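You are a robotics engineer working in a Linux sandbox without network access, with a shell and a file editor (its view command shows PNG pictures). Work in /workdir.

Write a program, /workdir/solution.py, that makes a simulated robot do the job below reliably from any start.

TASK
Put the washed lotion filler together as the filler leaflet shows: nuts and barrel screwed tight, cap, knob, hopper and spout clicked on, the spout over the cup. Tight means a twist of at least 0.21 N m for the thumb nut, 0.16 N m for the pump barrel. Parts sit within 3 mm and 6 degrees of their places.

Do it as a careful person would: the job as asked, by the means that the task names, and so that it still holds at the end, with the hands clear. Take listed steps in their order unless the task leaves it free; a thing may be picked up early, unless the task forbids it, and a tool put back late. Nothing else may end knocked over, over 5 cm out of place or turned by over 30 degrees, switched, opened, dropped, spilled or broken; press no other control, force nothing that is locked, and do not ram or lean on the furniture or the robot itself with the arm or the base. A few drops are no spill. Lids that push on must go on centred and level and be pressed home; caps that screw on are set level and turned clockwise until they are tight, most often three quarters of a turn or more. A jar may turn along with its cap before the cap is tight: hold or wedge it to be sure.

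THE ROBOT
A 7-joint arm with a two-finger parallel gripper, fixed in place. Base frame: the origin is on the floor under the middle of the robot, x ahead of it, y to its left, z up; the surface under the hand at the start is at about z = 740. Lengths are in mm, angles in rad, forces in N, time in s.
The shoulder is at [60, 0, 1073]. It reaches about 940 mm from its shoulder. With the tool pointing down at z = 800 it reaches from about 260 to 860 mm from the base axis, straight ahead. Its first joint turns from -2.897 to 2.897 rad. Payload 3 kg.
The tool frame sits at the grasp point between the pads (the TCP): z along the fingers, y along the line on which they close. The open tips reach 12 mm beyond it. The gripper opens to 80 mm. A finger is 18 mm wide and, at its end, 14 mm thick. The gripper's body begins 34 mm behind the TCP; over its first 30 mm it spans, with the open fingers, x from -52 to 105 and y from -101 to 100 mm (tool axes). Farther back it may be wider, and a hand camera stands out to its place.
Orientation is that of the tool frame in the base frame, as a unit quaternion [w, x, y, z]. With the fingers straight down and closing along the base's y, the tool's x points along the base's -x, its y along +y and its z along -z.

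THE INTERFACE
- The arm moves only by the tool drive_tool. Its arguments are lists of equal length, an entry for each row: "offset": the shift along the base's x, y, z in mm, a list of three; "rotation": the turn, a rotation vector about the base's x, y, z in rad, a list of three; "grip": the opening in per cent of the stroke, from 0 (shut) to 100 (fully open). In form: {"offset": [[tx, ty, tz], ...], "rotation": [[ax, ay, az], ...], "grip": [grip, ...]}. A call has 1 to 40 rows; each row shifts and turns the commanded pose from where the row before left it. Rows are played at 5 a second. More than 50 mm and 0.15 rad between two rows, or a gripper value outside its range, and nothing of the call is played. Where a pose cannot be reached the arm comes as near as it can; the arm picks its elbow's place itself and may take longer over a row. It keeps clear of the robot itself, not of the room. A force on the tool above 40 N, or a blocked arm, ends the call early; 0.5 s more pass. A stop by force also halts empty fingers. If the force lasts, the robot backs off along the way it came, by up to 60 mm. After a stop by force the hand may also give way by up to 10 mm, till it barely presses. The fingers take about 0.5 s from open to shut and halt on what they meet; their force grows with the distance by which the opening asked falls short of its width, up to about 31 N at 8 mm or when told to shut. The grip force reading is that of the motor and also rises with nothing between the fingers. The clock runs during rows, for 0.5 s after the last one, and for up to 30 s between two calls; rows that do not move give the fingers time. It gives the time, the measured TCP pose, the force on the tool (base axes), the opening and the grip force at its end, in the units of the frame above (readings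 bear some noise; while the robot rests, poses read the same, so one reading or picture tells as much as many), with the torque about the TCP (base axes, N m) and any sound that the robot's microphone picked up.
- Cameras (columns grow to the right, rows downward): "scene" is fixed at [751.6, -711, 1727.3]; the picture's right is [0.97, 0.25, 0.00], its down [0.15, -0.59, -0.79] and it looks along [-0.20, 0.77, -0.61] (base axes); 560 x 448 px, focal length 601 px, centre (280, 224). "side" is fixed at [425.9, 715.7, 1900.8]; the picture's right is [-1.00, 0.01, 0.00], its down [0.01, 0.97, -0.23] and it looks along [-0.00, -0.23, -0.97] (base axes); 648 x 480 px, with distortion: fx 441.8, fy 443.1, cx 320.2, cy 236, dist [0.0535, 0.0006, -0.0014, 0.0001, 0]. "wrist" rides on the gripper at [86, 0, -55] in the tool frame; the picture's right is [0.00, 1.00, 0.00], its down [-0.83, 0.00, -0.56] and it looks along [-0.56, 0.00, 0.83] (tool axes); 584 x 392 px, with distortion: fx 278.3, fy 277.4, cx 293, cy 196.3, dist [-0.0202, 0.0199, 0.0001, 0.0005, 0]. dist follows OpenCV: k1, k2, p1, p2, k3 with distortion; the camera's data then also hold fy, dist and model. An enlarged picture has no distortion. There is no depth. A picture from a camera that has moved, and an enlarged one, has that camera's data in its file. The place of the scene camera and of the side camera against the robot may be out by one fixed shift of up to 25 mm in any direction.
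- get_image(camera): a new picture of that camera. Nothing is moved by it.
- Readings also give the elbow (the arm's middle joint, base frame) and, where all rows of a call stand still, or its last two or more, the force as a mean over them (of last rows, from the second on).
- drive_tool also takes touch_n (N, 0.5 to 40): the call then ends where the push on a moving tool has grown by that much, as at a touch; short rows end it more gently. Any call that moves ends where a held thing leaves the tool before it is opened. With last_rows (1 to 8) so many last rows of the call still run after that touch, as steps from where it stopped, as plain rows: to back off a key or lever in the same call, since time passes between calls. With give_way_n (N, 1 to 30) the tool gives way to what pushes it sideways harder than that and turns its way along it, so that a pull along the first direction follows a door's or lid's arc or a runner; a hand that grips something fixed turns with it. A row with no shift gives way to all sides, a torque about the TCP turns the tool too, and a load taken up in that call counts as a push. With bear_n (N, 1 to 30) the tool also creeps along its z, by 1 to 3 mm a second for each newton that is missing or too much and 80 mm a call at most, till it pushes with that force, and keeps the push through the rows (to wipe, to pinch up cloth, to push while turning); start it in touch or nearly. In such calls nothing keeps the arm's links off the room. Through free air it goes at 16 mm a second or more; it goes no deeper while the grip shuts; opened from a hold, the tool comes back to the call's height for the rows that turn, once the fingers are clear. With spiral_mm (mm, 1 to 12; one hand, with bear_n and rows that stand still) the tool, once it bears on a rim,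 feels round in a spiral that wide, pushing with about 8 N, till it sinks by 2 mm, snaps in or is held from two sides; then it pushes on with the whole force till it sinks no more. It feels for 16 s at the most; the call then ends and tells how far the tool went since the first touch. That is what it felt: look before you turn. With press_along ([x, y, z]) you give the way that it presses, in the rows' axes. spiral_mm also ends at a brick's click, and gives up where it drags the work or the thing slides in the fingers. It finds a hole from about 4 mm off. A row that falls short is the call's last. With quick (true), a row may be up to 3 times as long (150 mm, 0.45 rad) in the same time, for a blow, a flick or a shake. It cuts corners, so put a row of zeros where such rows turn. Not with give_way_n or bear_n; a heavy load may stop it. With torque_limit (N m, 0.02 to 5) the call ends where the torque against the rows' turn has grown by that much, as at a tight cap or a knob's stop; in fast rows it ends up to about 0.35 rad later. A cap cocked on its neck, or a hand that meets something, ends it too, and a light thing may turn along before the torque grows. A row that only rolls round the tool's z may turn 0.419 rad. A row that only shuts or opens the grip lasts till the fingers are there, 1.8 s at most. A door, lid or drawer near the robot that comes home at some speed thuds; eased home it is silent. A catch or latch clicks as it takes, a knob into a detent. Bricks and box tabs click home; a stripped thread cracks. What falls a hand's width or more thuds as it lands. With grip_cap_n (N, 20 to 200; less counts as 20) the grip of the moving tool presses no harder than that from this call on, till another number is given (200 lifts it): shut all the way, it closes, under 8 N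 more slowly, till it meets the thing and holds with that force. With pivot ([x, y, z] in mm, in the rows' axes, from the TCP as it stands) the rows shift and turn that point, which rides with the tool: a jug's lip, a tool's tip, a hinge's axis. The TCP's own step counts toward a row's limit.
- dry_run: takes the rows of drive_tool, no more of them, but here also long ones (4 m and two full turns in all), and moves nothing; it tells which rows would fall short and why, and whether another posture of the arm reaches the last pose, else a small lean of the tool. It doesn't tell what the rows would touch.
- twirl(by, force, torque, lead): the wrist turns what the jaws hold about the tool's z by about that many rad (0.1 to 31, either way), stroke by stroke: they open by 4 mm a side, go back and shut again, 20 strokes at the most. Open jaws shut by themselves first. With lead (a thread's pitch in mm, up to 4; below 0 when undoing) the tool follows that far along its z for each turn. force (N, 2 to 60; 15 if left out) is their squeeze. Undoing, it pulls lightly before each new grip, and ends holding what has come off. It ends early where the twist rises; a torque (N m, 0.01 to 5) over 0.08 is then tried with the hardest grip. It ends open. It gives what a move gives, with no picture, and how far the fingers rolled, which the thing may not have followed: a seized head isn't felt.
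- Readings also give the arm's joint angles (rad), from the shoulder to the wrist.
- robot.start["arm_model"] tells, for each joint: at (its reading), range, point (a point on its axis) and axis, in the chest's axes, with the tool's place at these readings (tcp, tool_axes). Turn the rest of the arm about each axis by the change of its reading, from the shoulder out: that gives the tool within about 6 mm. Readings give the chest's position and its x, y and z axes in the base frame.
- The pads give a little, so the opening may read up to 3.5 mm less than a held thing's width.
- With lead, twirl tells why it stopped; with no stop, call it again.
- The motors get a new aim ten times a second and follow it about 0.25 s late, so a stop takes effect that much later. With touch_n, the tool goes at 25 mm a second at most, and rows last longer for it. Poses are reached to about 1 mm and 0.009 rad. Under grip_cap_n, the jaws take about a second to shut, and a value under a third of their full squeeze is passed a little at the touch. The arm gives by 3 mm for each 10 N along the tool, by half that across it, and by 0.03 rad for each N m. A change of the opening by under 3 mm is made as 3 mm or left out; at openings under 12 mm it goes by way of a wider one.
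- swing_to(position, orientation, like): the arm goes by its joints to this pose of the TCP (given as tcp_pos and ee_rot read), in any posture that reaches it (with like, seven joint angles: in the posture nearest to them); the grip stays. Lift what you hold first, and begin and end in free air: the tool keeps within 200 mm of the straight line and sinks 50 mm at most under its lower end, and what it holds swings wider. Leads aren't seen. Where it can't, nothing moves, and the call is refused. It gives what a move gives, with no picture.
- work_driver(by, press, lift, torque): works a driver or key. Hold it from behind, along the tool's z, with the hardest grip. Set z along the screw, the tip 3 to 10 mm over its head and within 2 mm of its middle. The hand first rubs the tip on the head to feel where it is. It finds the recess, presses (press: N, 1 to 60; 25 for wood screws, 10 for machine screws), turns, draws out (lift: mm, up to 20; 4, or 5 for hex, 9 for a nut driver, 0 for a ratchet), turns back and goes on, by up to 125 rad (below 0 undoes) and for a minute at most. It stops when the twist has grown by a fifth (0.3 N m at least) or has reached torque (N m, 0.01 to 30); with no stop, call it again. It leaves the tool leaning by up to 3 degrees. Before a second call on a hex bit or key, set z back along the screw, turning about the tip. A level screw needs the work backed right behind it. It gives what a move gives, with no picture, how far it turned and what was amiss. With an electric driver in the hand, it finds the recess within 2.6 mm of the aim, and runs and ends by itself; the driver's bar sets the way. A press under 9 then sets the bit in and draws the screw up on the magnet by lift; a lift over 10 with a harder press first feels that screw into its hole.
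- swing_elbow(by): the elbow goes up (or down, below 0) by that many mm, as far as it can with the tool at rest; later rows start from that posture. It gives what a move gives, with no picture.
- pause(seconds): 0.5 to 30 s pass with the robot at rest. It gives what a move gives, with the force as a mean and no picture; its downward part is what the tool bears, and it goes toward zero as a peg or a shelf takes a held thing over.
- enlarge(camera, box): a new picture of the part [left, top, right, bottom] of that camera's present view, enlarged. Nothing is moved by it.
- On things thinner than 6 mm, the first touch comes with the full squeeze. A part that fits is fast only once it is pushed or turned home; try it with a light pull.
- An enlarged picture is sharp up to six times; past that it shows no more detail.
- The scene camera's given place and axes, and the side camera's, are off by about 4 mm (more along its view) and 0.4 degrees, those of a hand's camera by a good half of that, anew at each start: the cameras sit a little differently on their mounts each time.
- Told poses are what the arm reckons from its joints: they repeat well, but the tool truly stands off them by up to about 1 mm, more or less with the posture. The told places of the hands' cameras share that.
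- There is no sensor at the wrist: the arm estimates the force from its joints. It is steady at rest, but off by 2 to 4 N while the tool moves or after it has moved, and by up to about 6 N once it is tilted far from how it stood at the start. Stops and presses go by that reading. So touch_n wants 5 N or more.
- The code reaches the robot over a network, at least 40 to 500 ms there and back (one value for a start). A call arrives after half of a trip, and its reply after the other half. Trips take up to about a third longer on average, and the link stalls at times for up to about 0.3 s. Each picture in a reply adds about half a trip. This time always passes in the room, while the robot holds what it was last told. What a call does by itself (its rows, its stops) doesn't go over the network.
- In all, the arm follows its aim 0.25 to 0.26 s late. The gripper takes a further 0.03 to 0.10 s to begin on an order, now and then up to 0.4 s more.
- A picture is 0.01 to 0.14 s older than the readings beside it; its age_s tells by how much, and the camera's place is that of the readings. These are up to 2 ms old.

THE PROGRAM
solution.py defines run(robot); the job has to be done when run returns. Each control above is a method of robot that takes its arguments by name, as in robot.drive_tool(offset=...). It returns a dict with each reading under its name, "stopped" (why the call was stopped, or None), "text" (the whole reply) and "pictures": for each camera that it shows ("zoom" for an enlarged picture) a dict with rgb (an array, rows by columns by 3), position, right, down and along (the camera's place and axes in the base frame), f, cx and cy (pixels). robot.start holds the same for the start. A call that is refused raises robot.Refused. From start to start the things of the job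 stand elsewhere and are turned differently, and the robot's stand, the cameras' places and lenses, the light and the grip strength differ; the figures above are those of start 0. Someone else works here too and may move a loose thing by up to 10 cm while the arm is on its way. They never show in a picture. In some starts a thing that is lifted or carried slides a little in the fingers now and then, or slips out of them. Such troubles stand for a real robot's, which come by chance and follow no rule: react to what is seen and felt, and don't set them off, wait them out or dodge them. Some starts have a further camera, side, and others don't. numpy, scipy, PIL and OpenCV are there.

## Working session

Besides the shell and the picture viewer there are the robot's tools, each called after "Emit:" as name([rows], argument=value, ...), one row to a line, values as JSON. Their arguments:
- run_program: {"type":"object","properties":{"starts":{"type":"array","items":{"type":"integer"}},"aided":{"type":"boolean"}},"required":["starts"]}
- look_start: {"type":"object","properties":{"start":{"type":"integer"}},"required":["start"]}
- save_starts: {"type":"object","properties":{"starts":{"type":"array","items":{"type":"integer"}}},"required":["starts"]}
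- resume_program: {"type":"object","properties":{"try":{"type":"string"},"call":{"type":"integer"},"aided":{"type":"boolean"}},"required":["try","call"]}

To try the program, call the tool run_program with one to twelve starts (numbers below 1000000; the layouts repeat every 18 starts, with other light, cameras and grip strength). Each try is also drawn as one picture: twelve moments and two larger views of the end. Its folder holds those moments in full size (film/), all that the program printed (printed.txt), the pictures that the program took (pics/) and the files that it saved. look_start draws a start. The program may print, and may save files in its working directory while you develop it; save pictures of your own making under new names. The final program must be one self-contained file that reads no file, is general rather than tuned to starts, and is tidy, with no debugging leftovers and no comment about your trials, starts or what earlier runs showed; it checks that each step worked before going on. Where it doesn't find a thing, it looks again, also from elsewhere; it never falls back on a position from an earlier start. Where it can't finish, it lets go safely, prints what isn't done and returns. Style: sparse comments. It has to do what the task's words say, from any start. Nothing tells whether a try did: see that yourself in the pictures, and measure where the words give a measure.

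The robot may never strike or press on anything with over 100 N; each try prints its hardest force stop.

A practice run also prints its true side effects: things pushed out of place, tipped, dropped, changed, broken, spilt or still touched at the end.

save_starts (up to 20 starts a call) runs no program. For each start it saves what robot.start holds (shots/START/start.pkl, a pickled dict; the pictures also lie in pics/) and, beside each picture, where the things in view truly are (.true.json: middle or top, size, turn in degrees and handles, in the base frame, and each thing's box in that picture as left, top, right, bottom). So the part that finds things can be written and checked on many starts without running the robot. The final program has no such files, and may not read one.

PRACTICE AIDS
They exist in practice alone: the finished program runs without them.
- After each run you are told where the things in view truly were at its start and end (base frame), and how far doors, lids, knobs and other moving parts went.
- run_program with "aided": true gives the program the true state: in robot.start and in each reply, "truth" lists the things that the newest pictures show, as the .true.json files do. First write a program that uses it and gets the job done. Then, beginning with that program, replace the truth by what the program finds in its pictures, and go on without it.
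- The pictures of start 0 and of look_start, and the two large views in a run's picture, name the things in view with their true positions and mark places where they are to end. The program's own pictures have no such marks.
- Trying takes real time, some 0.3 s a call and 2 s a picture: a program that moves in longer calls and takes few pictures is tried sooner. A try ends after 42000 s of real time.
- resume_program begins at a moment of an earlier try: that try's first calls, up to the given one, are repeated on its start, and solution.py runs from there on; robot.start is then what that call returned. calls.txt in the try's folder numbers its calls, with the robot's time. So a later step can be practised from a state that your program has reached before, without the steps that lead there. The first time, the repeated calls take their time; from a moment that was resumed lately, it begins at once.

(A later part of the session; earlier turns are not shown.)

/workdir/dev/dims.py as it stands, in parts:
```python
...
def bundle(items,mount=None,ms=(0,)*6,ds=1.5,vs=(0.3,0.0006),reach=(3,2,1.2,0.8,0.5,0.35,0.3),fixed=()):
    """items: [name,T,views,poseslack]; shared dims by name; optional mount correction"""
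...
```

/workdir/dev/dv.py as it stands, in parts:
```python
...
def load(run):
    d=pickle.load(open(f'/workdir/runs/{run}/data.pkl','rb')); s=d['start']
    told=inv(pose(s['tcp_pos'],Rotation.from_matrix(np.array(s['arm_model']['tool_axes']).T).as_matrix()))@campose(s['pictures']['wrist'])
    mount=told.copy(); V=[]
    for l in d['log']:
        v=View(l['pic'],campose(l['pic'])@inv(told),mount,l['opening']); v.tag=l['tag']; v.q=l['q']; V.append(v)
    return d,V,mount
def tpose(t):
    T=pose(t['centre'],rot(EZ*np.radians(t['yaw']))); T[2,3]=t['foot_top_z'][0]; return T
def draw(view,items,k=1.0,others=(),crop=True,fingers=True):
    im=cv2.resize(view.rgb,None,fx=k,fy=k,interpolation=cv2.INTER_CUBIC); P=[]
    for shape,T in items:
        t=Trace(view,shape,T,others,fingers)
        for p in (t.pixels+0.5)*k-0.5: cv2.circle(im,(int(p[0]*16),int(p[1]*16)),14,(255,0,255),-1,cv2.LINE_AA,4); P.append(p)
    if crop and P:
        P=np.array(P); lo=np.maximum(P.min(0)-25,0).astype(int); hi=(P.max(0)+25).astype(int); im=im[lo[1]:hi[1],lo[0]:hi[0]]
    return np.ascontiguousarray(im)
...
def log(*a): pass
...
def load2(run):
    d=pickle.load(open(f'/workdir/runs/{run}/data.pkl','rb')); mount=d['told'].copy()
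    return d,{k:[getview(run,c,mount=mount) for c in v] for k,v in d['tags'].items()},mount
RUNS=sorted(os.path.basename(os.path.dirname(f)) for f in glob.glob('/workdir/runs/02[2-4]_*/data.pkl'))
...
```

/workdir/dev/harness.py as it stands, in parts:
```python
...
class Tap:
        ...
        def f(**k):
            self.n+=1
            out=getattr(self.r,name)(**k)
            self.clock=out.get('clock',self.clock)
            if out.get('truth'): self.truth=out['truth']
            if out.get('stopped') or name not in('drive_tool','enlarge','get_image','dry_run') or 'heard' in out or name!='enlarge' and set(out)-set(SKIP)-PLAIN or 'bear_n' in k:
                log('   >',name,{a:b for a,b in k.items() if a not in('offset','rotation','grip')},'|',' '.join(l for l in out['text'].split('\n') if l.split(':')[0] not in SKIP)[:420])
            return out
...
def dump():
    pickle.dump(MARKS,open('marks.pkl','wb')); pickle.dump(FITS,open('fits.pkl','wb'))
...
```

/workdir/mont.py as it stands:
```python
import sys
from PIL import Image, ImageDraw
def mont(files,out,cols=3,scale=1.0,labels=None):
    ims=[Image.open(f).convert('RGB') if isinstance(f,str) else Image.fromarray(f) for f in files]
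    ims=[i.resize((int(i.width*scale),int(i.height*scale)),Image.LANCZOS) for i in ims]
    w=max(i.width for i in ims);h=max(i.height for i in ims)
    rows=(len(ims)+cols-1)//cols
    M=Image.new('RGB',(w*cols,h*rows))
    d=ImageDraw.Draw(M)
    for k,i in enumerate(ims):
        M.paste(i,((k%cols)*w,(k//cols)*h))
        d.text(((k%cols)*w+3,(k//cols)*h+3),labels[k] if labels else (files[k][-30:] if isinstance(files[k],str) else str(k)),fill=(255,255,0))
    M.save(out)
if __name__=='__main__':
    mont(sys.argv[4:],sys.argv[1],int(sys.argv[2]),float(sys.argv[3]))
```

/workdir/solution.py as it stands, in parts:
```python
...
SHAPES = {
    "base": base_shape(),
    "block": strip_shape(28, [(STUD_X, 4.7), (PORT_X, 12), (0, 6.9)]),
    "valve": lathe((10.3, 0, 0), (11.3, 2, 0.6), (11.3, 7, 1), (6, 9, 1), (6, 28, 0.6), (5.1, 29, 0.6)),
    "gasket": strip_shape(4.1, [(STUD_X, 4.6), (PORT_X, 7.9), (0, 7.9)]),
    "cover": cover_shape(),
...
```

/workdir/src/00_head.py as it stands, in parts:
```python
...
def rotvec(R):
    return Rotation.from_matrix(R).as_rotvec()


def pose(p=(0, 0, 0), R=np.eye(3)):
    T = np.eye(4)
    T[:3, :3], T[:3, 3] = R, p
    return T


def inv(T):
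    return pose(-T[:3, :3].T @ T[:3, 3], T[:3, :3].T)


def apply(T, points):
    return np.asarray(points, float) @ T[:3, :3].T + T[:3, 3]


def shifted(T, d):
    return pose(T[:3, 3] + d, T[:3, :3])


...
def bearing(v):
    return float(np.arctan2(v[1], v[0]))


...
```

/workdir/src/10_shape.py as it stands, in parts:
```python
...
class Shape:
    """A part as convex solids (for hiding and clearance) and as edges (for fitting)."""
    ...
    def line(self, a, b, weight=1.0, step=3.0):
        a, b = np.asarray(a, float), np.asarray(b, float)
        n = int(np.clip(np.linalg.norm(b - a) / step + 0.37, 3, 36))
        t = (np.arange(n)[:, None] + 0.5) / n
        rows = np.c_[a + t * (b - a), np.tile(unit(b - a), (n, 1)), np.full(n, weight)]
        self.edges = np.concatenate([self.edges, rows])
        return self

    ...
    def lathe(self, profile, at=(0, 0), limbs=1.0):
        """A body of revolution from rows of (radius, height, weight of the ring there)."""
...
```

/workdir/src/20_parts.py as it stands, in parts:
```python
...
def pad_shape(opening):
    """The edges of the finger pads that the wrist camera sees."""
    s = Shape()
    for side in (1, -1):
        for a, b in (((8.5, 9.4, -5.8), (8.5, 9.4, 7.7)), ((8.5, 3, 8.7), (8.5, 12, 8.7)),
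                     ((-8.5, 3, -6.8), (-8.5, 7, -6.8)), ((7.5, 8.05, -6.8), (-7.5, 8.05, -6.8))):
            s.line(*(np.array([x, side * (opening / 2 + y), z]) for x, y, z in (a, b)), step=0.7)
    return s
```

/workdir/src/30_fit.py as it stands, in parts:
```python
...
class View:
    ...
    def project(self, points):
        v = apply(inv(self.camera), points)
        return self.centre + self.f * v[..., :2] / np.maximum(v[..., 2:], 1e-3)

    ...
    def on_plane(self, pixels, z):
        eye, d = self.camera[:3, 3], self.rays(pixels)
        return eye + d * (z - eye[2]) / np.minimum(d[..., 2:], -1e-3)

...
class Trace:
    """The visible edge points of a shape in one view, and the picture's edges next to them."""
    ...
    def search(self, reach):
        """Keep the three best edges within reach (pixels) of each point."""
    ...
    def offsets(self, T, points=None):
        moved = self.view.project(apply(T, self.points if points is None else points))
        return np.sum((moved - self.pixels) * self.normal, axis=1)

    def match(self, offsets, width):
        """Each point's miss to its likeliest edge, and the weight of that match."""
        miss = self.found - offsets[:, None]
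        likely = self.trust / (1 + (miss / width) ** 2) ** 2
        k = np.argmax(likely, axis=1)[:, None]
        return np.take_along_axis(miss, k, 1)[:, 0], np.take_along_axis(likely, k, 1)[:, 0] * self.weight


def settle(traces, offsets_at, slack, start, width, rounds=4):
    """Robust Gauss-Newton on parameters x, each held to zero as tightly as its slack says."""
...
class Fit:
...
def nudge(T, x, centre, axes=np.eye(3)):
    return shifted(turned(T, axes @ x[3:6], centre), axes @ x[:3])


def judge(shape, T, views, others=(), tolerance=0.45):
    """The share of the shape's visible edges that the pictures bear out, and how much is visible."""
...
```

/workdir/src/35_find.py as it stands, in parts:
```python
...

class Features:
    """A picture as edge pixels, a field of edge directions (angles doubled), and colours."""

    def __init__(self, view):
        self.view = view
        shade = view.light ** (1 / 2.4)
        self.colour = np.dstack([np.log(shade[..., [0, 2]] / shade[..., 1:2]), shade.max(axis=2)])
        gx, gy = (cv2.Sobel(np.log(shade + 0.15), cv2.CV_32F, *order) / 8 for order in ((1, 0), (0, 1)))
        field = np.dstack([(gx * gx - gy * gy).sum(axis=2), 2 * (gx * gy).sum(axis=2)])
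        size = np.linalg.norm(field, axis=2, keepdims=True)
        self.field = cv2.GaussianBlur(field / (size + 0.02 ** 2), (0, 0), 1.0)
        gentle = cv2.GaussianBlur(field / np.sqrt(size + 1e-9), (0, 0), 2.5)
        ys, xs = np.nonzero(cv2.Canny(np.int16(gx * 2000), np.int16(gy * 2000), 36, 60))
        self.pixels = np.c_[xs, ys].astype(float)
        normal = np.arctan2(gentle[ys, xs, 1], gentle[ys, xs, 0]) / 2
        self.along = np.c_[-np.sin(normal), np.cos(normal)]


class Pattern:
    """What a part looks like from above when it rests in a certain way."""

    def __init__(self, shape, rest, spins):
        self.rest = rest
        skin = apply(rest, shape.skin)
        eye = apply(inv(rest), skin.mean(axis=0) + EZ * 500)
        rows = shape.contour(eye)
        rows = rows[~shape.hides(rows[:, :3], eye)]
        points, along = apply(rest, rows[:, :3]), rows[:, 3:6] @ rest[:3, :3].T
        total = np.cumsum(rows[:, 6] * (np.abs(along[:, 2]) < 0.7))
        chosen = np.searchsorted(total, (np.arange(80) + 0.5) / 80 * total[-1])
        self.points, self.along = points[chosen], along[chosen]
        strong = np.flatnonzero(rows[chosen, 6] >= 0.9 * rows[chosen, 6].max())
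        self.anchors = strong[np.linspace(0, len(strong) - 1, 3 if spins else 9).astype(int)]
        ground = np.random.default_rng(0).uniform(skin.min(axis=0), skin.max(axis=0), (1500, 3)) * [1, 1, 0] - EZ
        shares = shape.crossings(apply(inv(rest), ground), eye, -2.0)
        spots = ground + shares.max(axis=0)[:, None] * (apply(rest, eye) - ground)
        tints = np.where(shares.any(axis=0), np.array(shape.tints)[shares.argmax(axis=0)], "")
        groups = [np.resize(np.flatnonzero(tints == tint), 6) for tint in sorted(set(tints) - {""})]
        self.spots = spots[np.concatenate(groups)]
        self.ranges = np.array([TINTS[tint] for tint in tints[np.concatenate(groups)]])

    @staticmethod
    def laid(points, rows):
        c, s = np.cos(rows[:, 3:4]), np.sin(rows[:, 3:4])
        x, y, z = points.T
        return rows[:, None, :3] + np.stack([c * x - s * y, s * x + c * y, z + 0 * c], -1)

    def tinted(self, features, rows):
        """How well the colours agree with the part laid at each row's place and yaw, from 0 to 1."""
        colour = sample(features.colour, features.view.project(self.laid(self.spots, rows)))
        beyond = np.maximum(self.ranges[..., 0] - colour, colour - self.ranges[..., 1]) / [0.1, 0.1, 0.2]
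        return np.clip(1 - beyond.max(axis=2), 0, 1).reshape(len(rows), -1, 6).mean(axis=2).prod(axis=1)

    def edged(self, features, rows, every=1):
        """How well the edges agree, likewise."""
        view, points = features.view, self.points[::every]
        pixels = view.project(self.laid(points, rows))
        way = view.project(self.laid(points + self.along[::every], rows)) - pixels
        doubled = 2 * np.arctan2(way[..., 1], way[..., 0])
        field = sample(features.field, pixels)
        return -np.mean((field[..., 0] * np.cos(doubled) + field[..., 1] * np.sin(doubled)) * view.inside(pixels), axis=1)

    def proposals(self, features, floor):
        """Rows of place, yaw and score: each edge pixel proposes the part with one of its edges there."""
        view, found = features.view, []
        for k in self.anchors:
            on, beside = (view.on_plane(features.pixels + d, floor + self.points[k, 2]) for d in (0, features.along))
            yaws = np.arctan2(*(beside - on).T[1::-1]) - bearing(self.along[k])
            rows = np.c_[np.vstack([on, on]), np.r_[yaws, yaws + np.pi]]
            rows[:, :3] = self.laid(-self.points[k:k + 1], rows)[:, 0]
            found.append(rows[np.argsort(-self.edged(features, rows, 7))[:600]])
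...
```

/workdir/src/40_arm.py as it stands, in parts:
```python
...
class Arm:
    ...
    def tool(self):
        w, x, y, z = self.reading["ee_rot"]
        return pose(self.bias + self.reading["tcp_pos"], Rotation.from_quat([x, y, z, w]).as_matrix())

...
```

```bash
cd /workdir && python3 - <<'E'
p='src/35_find.py'; s=open(p).read()
s=s[:s.index('class Features')]+'''class Features:
    """A picture from above as edge pixels, a field of edge directions (complex, angles doubled), and colours."""

    def __init__(self, view):
        self.view = view
        shade = view.light ** (1 / 2.4)
        self.colour = np.dstack([np.log(shade[..., [0, 2]] / shade[..., 1:2]), shade.max(axis=2)])
        gx, gy = (cv2.Sobel(np.log(shade + 0.15), cv2.CV_32F, *order) / 8 for order in ((1, 0), (0, 1)))
        field = -((gx - 1j * gy) ** 2).sum(axis=2) * np.exp(2j * bearing(view.camera[:3, 0]))
        field, size = np.dstack([field.real, field.imag]).astype(np.float32), np.abs(field)[..., None].astype(np.float32)
        self.field = cv2.GaussianBlur(field / (size + 0.02 ** 2), (0, 0), 1.0)
        self.field[[0, -1]] = self.field[:, [0, -1]] = 0
        ys, xs = np.nonzero(cv2.Canny(np.int16(gx * 2000), np.int16(gy * 2000), 36, 60))
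        gentle = cv2.GaussianBlur(field / np.sqrt(size + 1e-9), (0, 0), 2.5)[ys, xs] @ [1, 1j]
        strongest = np.argsort(-np.abs(gentle))[:12000:2]
        self.pixels, self.yaws = np.c_[xs, ys][strongest], np.angle(gentle[strongest]) / 2

    def at(self, image, points, rows):
        """Samples of the image at points laid out at each row's place and yaw."""
        x, y, z = points.T
        o = np.zeros(len(points))
        terms = np.array([[o + 1, o, o], [o, o + 1, o], [o, o, o + 1], [x, y, o], [-y, x, o], [o, o, z]])
        camera = self.view.camera
        terms = np.einsum("kim,ij->kjm", terms, camera[:3, :3]).reshape(6, -1).astype(np.float32)
        factors = np.c_[rows[:, :3] - camera[:3, 3], np.cos(rows[:, 3]), np.sin(rows[:, 3]), np.ones(len(rows))]
        u, v, w = np.split(factors.astype(np.float32) @ terms, 3, axis=1)
        w = np.float32(self.view.f) / np.maximum(w, 1)
        cx, cy = np.float32(self.view.centre)
        return cv2.remap(image, u * w + cx, v * w + cy, cv2.INTER_LINEAR, borderMode=cv2.BORDER_REPLICATE)


'''+s[s.index('class Pattern'):s.index('    @staticmethod')]+'''    def tinted(self, features, rows):
        """How well the colours agree with the part laid at each row's place and yaw, from 0 to 1."""
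        colour = features.at(features.colour, self.spots, rows)
        beyond = np.maximum(self.ranges[..., 0] - colour, colour - self.ranges[..., 1]) / [0.1, 0.1, 0.2]
        return np.clip(1 - beyond.max(axis=2), 0, 1).reshape(len(rows), -1, 6).mean(axis=2).prod(axis=1)

    def edged(self, features, rows, every=1):
        """How well the edges agree, likewise."""
        field = features.at(features.field, self.points[::every], rows).view(np.complex64)[..., 0]
        return np.real((field * np.exp(-2j * self.yaws[::every]).astype(np.complex64)).mean(axis=1) * np.exp(-2j * rows[:, 3]))

    def proposals(self, features, floor):
        """Rows of place, yaw and score: each edge pixel proposes the part with one of its edges there."""
        found = []
        for (x, y, z), yaw in zip(self.points[self.anchors], self.yaws[self.anchors]):
            on, yaws = features.view.on_plane(features.pixels, floor + z), features.yaws - yaw
            back = (x + 1j * y) * np.exp(1j * yaws)
            rows = np.vstack([np.c_[on - np.c_[side * back.real, side * back.imag, z + 0 * yaws], yaws + turn]
                              for side, turn in ((1, 0), (-1, np.pi))])
            found.append(rows[np.argsort(-self.edged(features, rows, 7))[:200]])
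        rows = np.vstack(found)
        return np.c_[rows, self.edged(features, rows) * (0.3 + 0.7 * self.tinted(features, rows))]
'''
s=s.replace("self.points, self.along = points[chosen], along[chosen]","self.points, self.yaws = points[chosen], np.arctan2(along[chosen, 1], along[chosen, 0])")
s=s.replace("3 if spins else 9","2 if spins else 7")
open(p,'w').write(s)
E
python3 /tmp/a.py 024_start35
```

```text
024_start35 feat 0.3956482410430908 [6000, 6000, 6000, 6000, 6000, 6000, 6000, 6000, 6000, 6000, 6000, 6000]
base   up  n= 16800 0.4s 0.76(4) 0.41(16) 0.39(19) 0.34(15)
block  up  n= 16800 0.4s 0.87(3) 0.61(84) 0.32(98) 0.30(87)
valve  up  n=  4800 0.1s 0.68(3) 0.62(2) 0.29(749) 0.26(602)
gasket up  n= 16800 0.4s 0.90(3) 0.40(56) 0.38(54) 0.33(17)
cover  up  n= 16800 0.4s 0.75(4) 0.16(83) 0.11(78) 0.11(53)
nut    up  n=  4800 0.1s 0.74(4) 0.65(3) 0.37(603) 0.33(471)
barrel up  n=  4800 0.1s 0.31(438) 0.31(434) 0.28(280) 0.25(435)
barrel x   n= 16800 0.4s 0.54(4) 0.43(374) 0.41(367) 0.41(22)
piston up  n=  4800 0.1s 0.69(5) 0.48(546) 0.46(571) 0.45(578)
cap    up  n=  4800 0.1s 0.82(5) 0.43(547) 0.41(585) 0.36(481)
collar up  n=  4800 0.1s 0.88(4) 0.49(615) 0.35(151) 0.29(469)
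knob   up  n=  4800 0.1s 0.90(5) 0.38(10) 0.34(579) 0.33(585)
cup    up  n=  4800 0.1s 0.92(4) 0.80(105) 0.77(242) 0.65(253)
spout  up  n= 16800 0.3s 0.58(170) 0.57(170) 0.57(197) 0.57(169)
spout  x   n= 16800 0.3s 0.33(793) 0.32(332) 0.29(166) 0.28(576)
spout  -x  n= 16800 0.3s 0.58(3) 0.43(10) 0.36(101) 0.30(796)
hopper up  n=  4800 0.1s 0.55(443) 0.53(444) 0.53(445) 0.53(444)
hopper x   n= 16800 0.3s 0.58(707) 0.39(786) 0.37(707) 0.34(525)
lid    up  n=  4800 0.1s 0.80(5) 0.31(547) 0.16(87) 0.14(373)
peg    up  n=  4800 0.1s 0.84(691) 0.82(734) 0.72(775) 0.63(602)
```

```bash
cd /workdir && cat >> src/30_fit.py <<'E'


def calibrate(mount, shape, T, views, pads):
    """Correct the camera's mount, which all views share, by views of one shape and of the finger pads."""
    first, tools = mount.copy(), [view.tool for view in views]
    slack = np.r_[[3.0] * 3, [0.005] * 3, 5, 5, 0.4, 0, 0, 0.02, ([0.3] * 3 + [0.0006] * 3) * len(views)]
    x = np.zeros(len(slack))

    def poses(x):
        mount[:] = nudge(first, x[:6], first[:3, 3])
        strays = [tool @ inv(nudge(tool, d, tool[:3, 3])) for tool, d in zip(tools, x[12:].reshape(-1, 6))]
        return [stray @ nudge(T, x[6:12], T[:3, 3]) for stray in strays] + [view.tool for view in pads]

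    for r in (5, 3, 2, 1.2, 0.8, 0.5, 0.35):
        at = poses(x)
        traces = [Trace(view, shape, place) for view, place in zip(views, at)]
        traces += [Trace(view, pad_shape(view.opening), view.tool, fingers=False) for view in pads * (r < 1.5)]
        for t in traces:
            t.search(max(1.3 * r * t.scale, 2.5))
        x = settle(traces, lambda x: [t.offsets(place) for t, place in zip(traces, poses(x))],
                   slack * ((np.arange(len(x)) < 12) | (r < 1.5)), x, 0.6 * r)
    scores = [judge(shape, place, [view]).score for view, place in zip(views, poses(x))]
    return Fit(nudge(T, x[6:12], T[:3, 3]), min(scores), 1.0)
E
cat > /tmp/b.py <<'E'
exec(open('/workdir/dev/dv.py').read())
import time
M={}
for run in RUNS:
    d,V,m=load2(run); B=[tpose(t) for t in d['truth'] if t['name']=='filler base'][0]; out=run
    for pads in ([],V['pads'][3:],V['pads'][2:]):
        m[:]=d['told']
        t=time.time(); f=calibrate(m,SHAPES['base'],shifted(B,[2,-1,0]),V['base'],pads); dm=m@inv(d['told'])
        ps=[]
        for v in V['pads'][2:]:
            tr=Trace(v,pad_shape(v.opening),v.tool,fingers=False); tr.search(8); miss,wt=tr.match(np.zeros(len(tr.points)),3); ps.append(np.sqrt((wt*miss**2).sum()/wt.sum())/tr.scale)
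        out+=f' | {m[:3,3]-d["told"][:3,3]} {np.round(rotvec(dm[:3,:3])*1000,0)} s{f.score:.2f} p{np.array(ps)}'
    print(out,f.T[:3,3]-B[:3,3],round(time.time()-t,1)); M[run]=m.copy()
pickle.dump(M,open('/workdir/dev/mounts2.pkl','wb'))
E
python3 /tmp/b.py
```

```text
022_start19 | [ 4.83  0.71 -4.07] [ 2. -1. -1.] s0.84 p[0.27 0.24] | [ 5.39 -0.31 -4.23] [ 1. -3. -5.] s0.84 p[0.14 0.05] | [ 5.49 -0.24 -4.25] [ 1. -3. -4.] s0.84 p[0.11 0.04] [-0.04  0.41  0.22] 0.2
022_start27 | [-2.36 -0.83  3.78] [ 4.  5. -0.] s0.79 p[0.51 0.14] | [-3.98 -1.41  2.3 ] [ 3. 12. -3.] s0.78 p[0.11 0.05] | [-4.03 -1.39  2.31] [ 4. 12. -2.] s0.78 p[0.09 0.04] [-0.53  0.82  0.18] 0.2
023_start18 | [ 1.4   0.55 -0.28] [-4.  0. -0.] s0.86 p[0.43 0.2 ] | [ 0.97  1.18 -1.36] [-2.  3.  1.] s0.85 p[0.1  0.04] | [ 1.05  1.19 -1.4 ] [-2.  2.  1.] s0.84 p[0.08 0.05] [ 0.78 -0.38  0.32] 0.2
023_start20 | [ 0.53  1.27 -1.82] [ 4.  4. -0.] s0.86 p[0.28 0.13] | [ 1.26  0.94 -2.15] [ 3.  1. -1.] s0.84 p[0.09 0.05] | [ 1.31  1.   -2.16] [3. 1. 0.] s0.83 p[0.07 0.04] [-0.02  0.92  0.41] 0.2
023_start21 | [-1.2  -0.48  1.14] [-1. -1.  1.] s0.86 p[0.55 0.22] | [-2.2   1.52  0.13] [3. 3. 6.] s0.81 p[0.08 0.04] | [-2.23  1.56  0.13] [2. 3. 7.] s0.82 p[0.07 0.04] [-1.19 -1.4  -0.  ] 0.2
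023_start23 | [-1.14 -1.55  1.52] [0. 1. 1.] s0.88 p[0.26 0.18] | [-0.69 -1.27  0.87] [1. 0. 1.] s0.87 p[0.13 0.04] | [-0.82 -1.24  0.94] [1. 0. 2.] s0.87 p[0.09 0.06] [1.28 0.55 0.28] 0.2
023_start24 | [ 2.22  0.67 -5.17] [-2.  2. -0.] s0.84 p[0.3 0.3] | [ 0.85  2.08 -6.88] [-1.  8.  6.] s0.84 p[0.1  0.05] | [ 0.83  2.14 -6.88] [-2.  8.  7.] s0.84 p[0.08 0.05] [-0.93 -0.03  0.26] 0.2
023_start26 | [-4.29  0.98  4.64] [-1.  2. -1.] s0.81 p[0.24 0.29] | [-3.58  0.35  5.02] [-4. -0. -1.] s0.79 p[0.5  0.07] | [-5.77 -0.76  2.92] [-4.  9. -6.] s0.80 p[0.15 0.09] [-1.14  0.74  0.29] 0.2
023_start30 | [-1.96 -2.38 -0.56] [ 1. -0.  1.] s0.87 p[0.33 0.32] | [-3.05 -3.14 -1.25] [-0.  4. -1.] s0.85 p[0.12 0.05] | [-2.99 -3.09 -1.28] [-0.  3. -0.] s0.85 p[0.09 0.06] [-0.86  0.84  0.03] 0.2
023_start33 | [-0.59  0.78  3.29] [-4. -2. -0.] s0.85 p[0.37 0.4 ] | [-0.95  1.78  2.74] [-3. -0.  5.] s0.84 p[0.11 0.05] | [-1.04  1.83  2.76] [-3.  0.  5.] s0.84 p[0.09 0.05] [-0.02 -0.7   0.15] 0.2
024_start31 | [-4.8   1.5  -2.19] [-3.  1. -0.] s0.87 p[0.29 0.23] | [-6.23  0.61 -3.07] [-5.  6. -3.] s0.84 p[0.14 0.06] | [-6.12  0.62 -3.15] [-5.  6. -2.] s0.84 p[0.1  0.08] [-0.39  0.31 -0.  ] 0.2
024_start35 | [-0.05 -0.62  2.59] [ 4.  0. -0.] s0.78 p[0.37 0.32] | [-0.96  0.77  1.01] [6. 5. 5.] s0.78 p[0.09 0.04] | [-1.03  0.77  1.03] [6. 5. 5.] s0.78 p[0.07 0.04] [-0.14 -0.29  0.35] 0.2
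```

```bash
cd /workdir && python3 - <<'E'
p='src/20_parts.py'; s=open(p).read()
s=s.replace("np.array([x, side * (opening / 2 + y), z]) for","np.array([x, side * (opening / 2 + y), z + 1.3]) for"); open(p,'w').write(s)
p='src/30_fit.py'; s=open(p).read()
s=s.replace("for view in pads * (r < 1.5)]","for view in pads]"); open(p,'w').write(s)
E
cat > /tmp/b.py <<'E'
exec(open('/workdir/dev/dv.py').read())
M={}
def padsonly(mount,pads):
    first=mount.copy(); x=np.zeros(6)
    def offsets(x):
        mount[:]=nudge(first,x,first[:3,3]); return [t.offsets(t.view.tool) for t in traces]
    for r in (5,3,2,1.2,.8,.5,.35):
        traces=[Trace(v,pad_shape(v.opening),v.tool,fingers=False) for v in pads]
        for t in traces: t.search(max(1.3*r*t.scale,2.5))
        x=settle(traces,offsets,[3.]*3+[.004]*3,x,.6*r); offsets(x)
def err(m1,m2,z):
    d=m2[:3,:3]@apply(inv(m1),[0,0,z]); return (m2[:3,3]+d*(z-m2[2,3])/d[2])[:2]
for run in RUNS:
    d,V,m=load2(run); B=[tpose(t) for t in d['truth'] if t['name']=='filler base'][0]; out=run; ms=[]
    for k in range(3):
        m[:]=d['told']
        if k<2: f=calibrate(m,SHAPES['base'],shifted(B,[2,-1,0]),V['base'],V['pads'][2:]*k)
        else: padsonly(m,V['pads'][2:])
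        ms.append(m.copy()); dm=m@inv(d['told'])
        out+=f' | {np.round(m[:3,3]-d["told"][:3,3],1)} {np.round(rotvec(dm[:3,:3])*1000,0)}'
    print(out,*[np.round(err(ms[1],ms[2],z),1) for z in (0,40,100)]); M[run]=ms[1]
pickle.dump(M,open('/workdir/dev/mounts2.pkl','wb'))
E
python3 /tmp/b.py
```

```text
022_start19 | [ 4.8  0.7 -4.1] [ 2. -1. -1.] | [ 5.6 -0.2 -2.8] [ 1. -5. -4.] | [ 5.4  0.1 -3.2] [ 2. -0. -1.] [0. 0.] [ 0.2 -0. ] [ 0.5 -0.1]
022_start27 | [-2.4 -0.8  3.8] [ 4.  5. -0.] | [-3.9 -1.4  3.7] [ 3. 10. -2.] | [-3.5 -1.2  4.6] [ 4.  1. -1.] [0. 0.] [-0.4 -0. ] [-1.  -0.1]
023_start18 | [ 1.4  0.5 -0.3] [-4.  0. -0.] | [ 1.1  1.2 -0. ] [-2.  1.  2.] | [1.2 1.1 0.1] [-3.  0.  1.] [ 0. -0.] [-0.1  0. ] [-0.1  0. ]
023_start20 | [ 0.5  1.3 -1.8] [ 4.  4. -0.] | [ 1.4  1.  -0.8] [ 3. -0.  1.] | [ 1.4  1.1 -0.8] [ 3. -0.  1.] [ 0. -0.] [ 0. -0.] [ 0. -0.]
023_start21 | [-1.2 -0.5  1.1] [-1. -1.  1.] | [-2.2  1.6  1.5] [2. 3. 7.] | [-2.   1.1  1.7] [ 0. -1.  4.] [ 0. -0.] [-0.1  0.1] [-0.3  0.2]
023_start23 | [-1.1 -1.6  1.5] [0. 1. 1.] | [-0.7 -1.2  2.4] [ 1. -2.  2.] | [-0.8 -1.3  2.2] [0. 0. 1.] [ 0. -0.] [0.1 0. ] [0.2 0. ]
023_start24 | [ 2.2  0.7 -5.2] [-2.  2. -0.] | [ 1.   2.1 -5.5] [-2.  7.  7.] | [ 1.4  1.7 -4.8] [-4. -1.  4.] [ 0. -0.] [-0.3  0.1] [-0.8  0.2]
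023_start26 | [-4.3  1.   4.6] [-1.  2. -1.] | [-5.9 -0.7  4.2] [-5.  8. -4.] | [-5.5 -0.1  5. ] [-3. -0.  0.] [0. 0.] [-0.4 -0.1] [-0.9 -0.3]
023_start30 | [-2.  -2.4 -0.6] [ 1. -0.  1.] | [-2.9 -3.1  0.1] [-0.  2.  0.] | [-2.7 -2.8  0.4] [ 1. -1.  2.] [-0.  0.] [-0.1 -0. ] [-0.3 -0.2]
023_start33 | [-0.6  0.8  3.3] [-4. -2. -0.] | [-0.9  1.8  4.2] [-3. -2.  5.] | [-1.   1.5  4.1] [-5. -0.  3.] [ 0. -0.] [0.1 0. ] [0.1 0.1]
024_start31 | [-4.8  1.5 -2.2] [-3.  1. -0.] | [-6.   0.6 -1.7] [-5.  4. -3.] | [-5.8  1.1 -1.3] [-2. -1.  1.] [0. 0.] [-0.2 -0.1] [-0.6 -0.3]
024_start35 | [-0.1 -0.6  2.6] [ 4.  0. -0.] | [-0.9  0.8  2.5] [6. 3. 5.] | [-0.8  0.3  2.8] [ 4. -0.  2.] [-0. -0.] [-0.2  0.1] [-0.4  0.2]
```

```bash
cd /workdir && cat > /tmp/b.py <<'E'
exec(open('/workdir/dev/dv.py').read())
M=pickle.load(open('/workdir/dev/mounts2.pkl','rb'))
def ortho(v,T,half,z,k=2):
    g=np.arange(-half,half,1/k); P=np.stack(np.meshgrid(g,-g),-1); P=apply(T,np.dstack([P,0*P[...,0]])); P[...,2]=z
    u=v.project(P).astype(np.float32); return cv2.remap(v.rgb,u,None,cv2.INTER_CUBIC)
ims=[]
for run in ('024_start35',):
    d,V,m=load2(run); m[:]=M[run]
    for n in('piston','gasket'):
        T=[tpose(t) for t in d['truth'] if t['name']==n][0]
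        v=min(V['survey'],key=lambda v:np.linalg.norm(v.camera[:2,3]-T[:2,3])); ims.append(ortho(v,T,175,748,1.7))
    ims+=[V['spout'][0].rgb,V['hopper'][0].rgb]
d,V,m=load2('023_start30'); ims+=[V['spout'][0].rgb,V['hopper'][0].rgb]
mont(ims,'/tmp/f.png',3,1)
E
python3 /tmp/b.py
```

```text
(no output)
```

View /tmp/f.png

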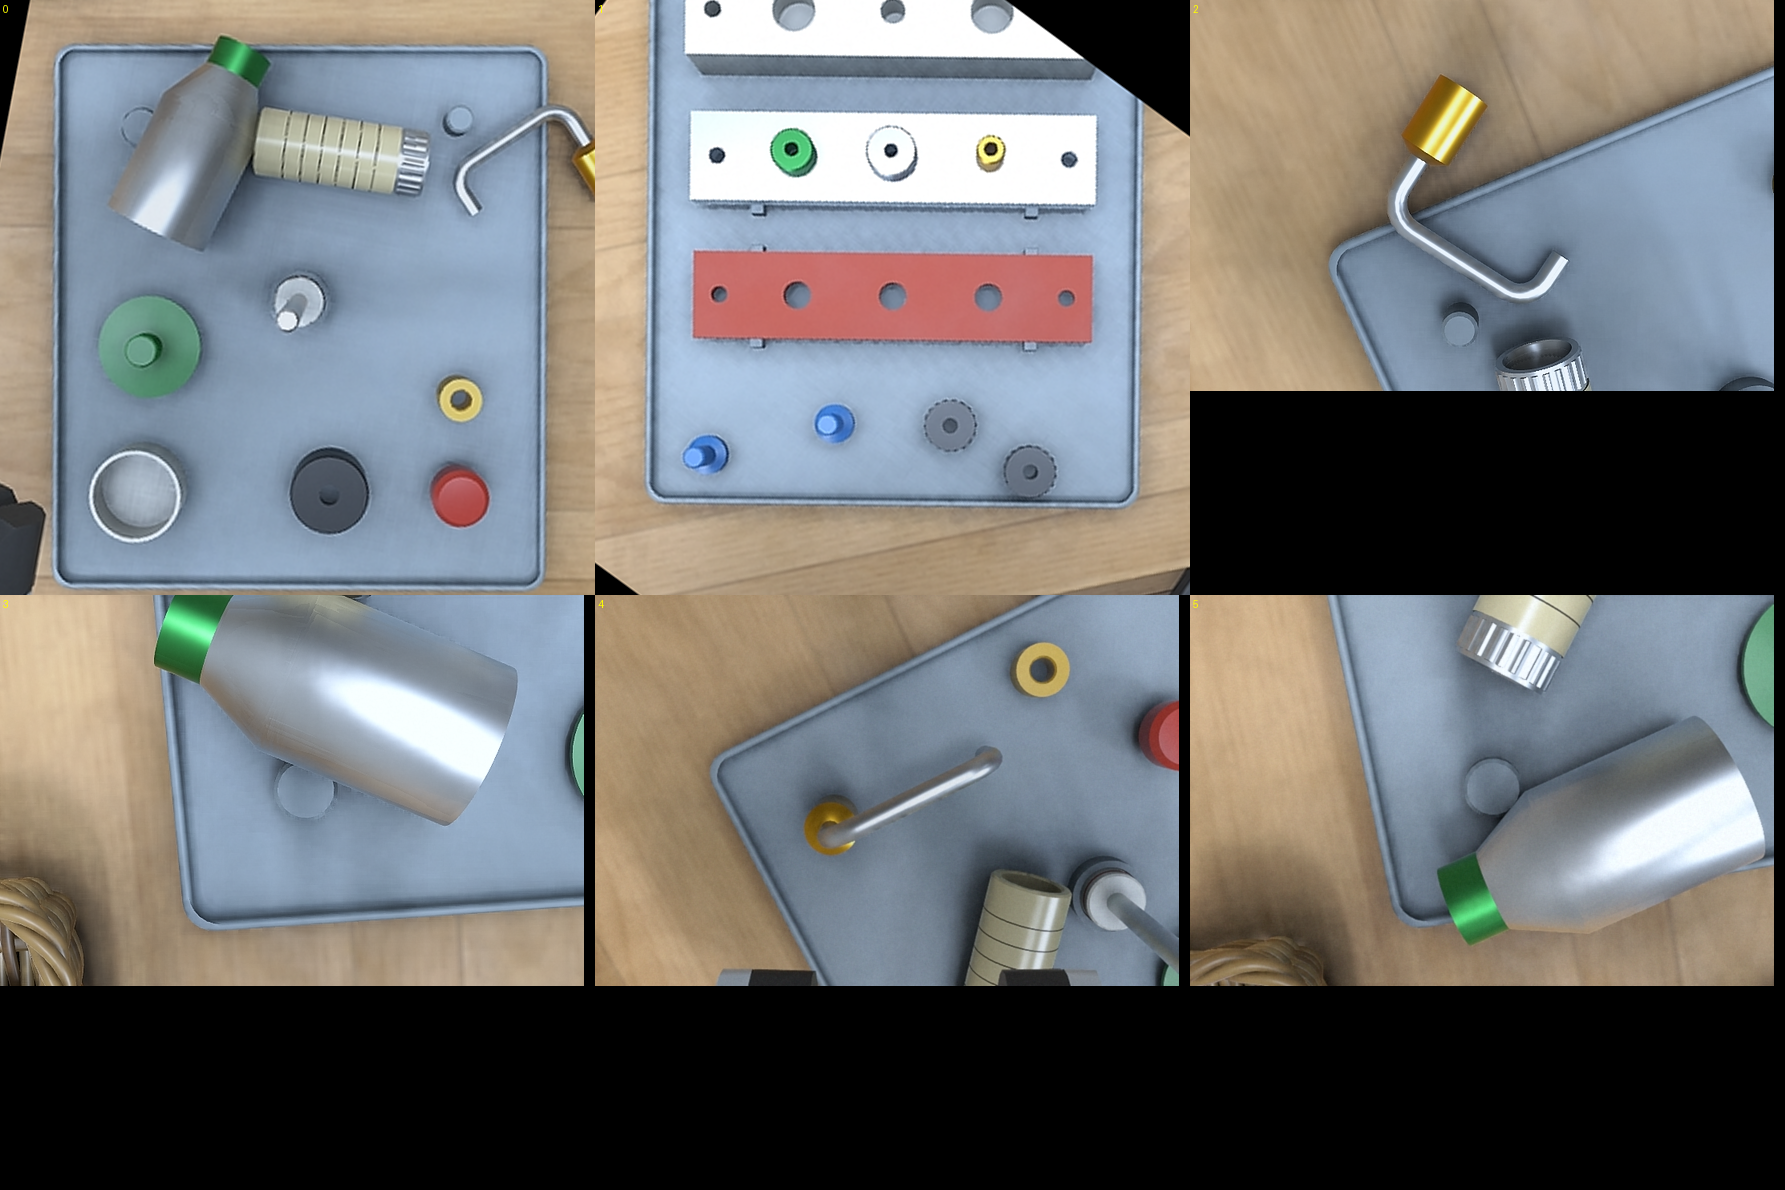

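```bash
cd /workdir && cat > /tmp/b.py <<'E'
exec(open('/workdir/dev/dims.py').read())
MM=pickle.load(open('/workdir/dev/mounts2.pkl','rb'))
def rect(a,b,z,c=12): return [((-a+c,s*b,z),(a-c,s*b,z)) for s in(1,-1)]+[((s*a,-b+c,z),(s*a,b-c,z)) for s in(1,-1)]
def b_tray(d):
    s=Shape()
    for p,q in rect(d['a'],d['b'],d['h'])+rect(d['a']-d['w'],d['b']-d['w'],d['h']): s.line(p,q)
    return s
def b_rack(d):
    s=b_tray(d)
    s.lathe([(d['r1'],5,.5),(d['r1'],d['h1'],1)],(d['x1'],d['y1']),0).lathe([(d['r2'],5,.5),(d['r2'],d['h2'],1)],(d['x2'],d['y2']),0).lathe([(d['r3'],5,.5),(d['r3'],d['h3'],1)],(0,d['y3']),0)
    return s
M['tray']=(b_tray,dict(a=145,b=160,h=10,w=4))
M['rack']=(b_rack,dict(a=145,b=160,h=10,w=4,r1=7.5,h1=19,x1=93,y1=113,r2=11,h2=17,x2=-94,y2=111,r3=17.5,h3=13,y3=10))
ims=[]
for run in ('024_start35','023_start30','022_start19','023_start23','023_start24'):
    d,V,m=load2(run); m[:]=MM[run]
    for n,key,off in(('piston','rack',-10),('gasket','tray',37)):
        T=[tpose(t) for t in d['truth'] if t['name']==n][0]@pose([0,off,0]); T[2,3]=740
        vs=sorted(V['survey'],key=lambda v:np.linalg.norm(v.camera[:2,3]-T[:2,3]))[:3]+(V['spout']+V['hopper']+V['barrel'] if key=='rack' else [])
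        res,sh,Ts,_,_=bundle([[key,T,vs,[3,3,0,0,0,.02]]],ds=4,reach=(5,3,2,1.2,.8,.5),vs=(.1,.0003)); print(run,res[key],apply(inv(Ts[0]),T[:3,3]))
        if len(ims)<4: ims.append(draw(vs[0],[(sh[key],Ts[0])],1.4,crop=False))
mont(ims,'/tmp/f.png',2,1)
E
python3 /tmp/b.py
```

```text
024_start35 {'a': 144.19, 'b': 158.97, 'h': 11.2, 'w': 2.72, 'r1': 7.26, 'h1': 18.74, 'x1': 91.37, 'y1': 114.3, 'r2': 10.19, 'h2': 16.99, 'x2': -92.41, 'y2': 109.64, 'r3': 17.68, 'h3': 14.31, 'y3': 10.24} [-0.55  1.21  0.  ]
024_start35 {'a': 144.92, 'b': 160.09, 'h': 9.18, 'w': 2.98} [-0.83 -0.96  0.  ]
023_start30 {'a': 144.41, 'b': 159.78, 'h': 9.12, 'w': 2.72, 'r1': 8.29, 'h1': 19.72, 'x1': 94.31, 'y1': 111.73, 'r2': 10.64, 'h2': 13.37, 'x2': -91.9, 'y2': 110.58, 'r3': 16.76, 'h3': 10.57, 'y3': 10.92} [ 0.31 -0.59  0.  ]
023_start30 {'a': 143.52, 'b': 158.41, 'h': 8.97, 'w': 3.01} [-0.06 -1.05  0.  ]
022_start19 {'a': 144.43, 'b': 159.68, 'h': 9.37, 'w': 2.71, 'r1': 7.28, 'h1': 19.57, 'x1': 92.6, 'y1': 114.62, 'r2': 12.54, 'h2': 16.85, 'x2': -91.97, 'y2': 110.49, 'r3': 16.02, 'h3': 12.01, 'y3': 12.2} [0.53 0.16 0.  ]
022_start19 {'a': 144.52, 'b': 159.65, 'h': 9.36, 'w': 2.91} [-0.46 -0.02  0.  ]
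023_start23 {'a': 141.87, 'b': 156.75, 'h': 8.53, 'w': 0.01, 'r1': 6.46, 'h1': 20.52, 'x1': 92.37, 'y1': 114.58, 'r2': 12.45, 'h2': 17.05, 'x2': -91.95, 'y2': 109.65, 'r3': 16.53, 'h3': 10.12, 'y3': 9.97} [ 0.44 -1.79  0.  ]
023_start23 {'a': 144.93, 'b': 158.93, 'h': 8.97, 'w': 2.97} [-0.09 -1.31  0.  ]
023_start24 {'a': 144.54, 'b': 159.21, 'h': 10.27, 'w': 2.8, 'r1': 7.25, 'h1': 18.45, 'x1': 91.35, 'y1': 114.23, 'r2': 12.47, 'h2': 17.89, 'x2': -92.78, 'y2': 109.54, 'r3': 17.19, 'h3': 12.63, 'y3': 10.35} [-0.67  0.23  0.  ]
023_start24 {'a': 144.8, 'b': 159.2, 'h': 9.71, 'w': 2.98} [-1.4  -0.38  0.  ]
```

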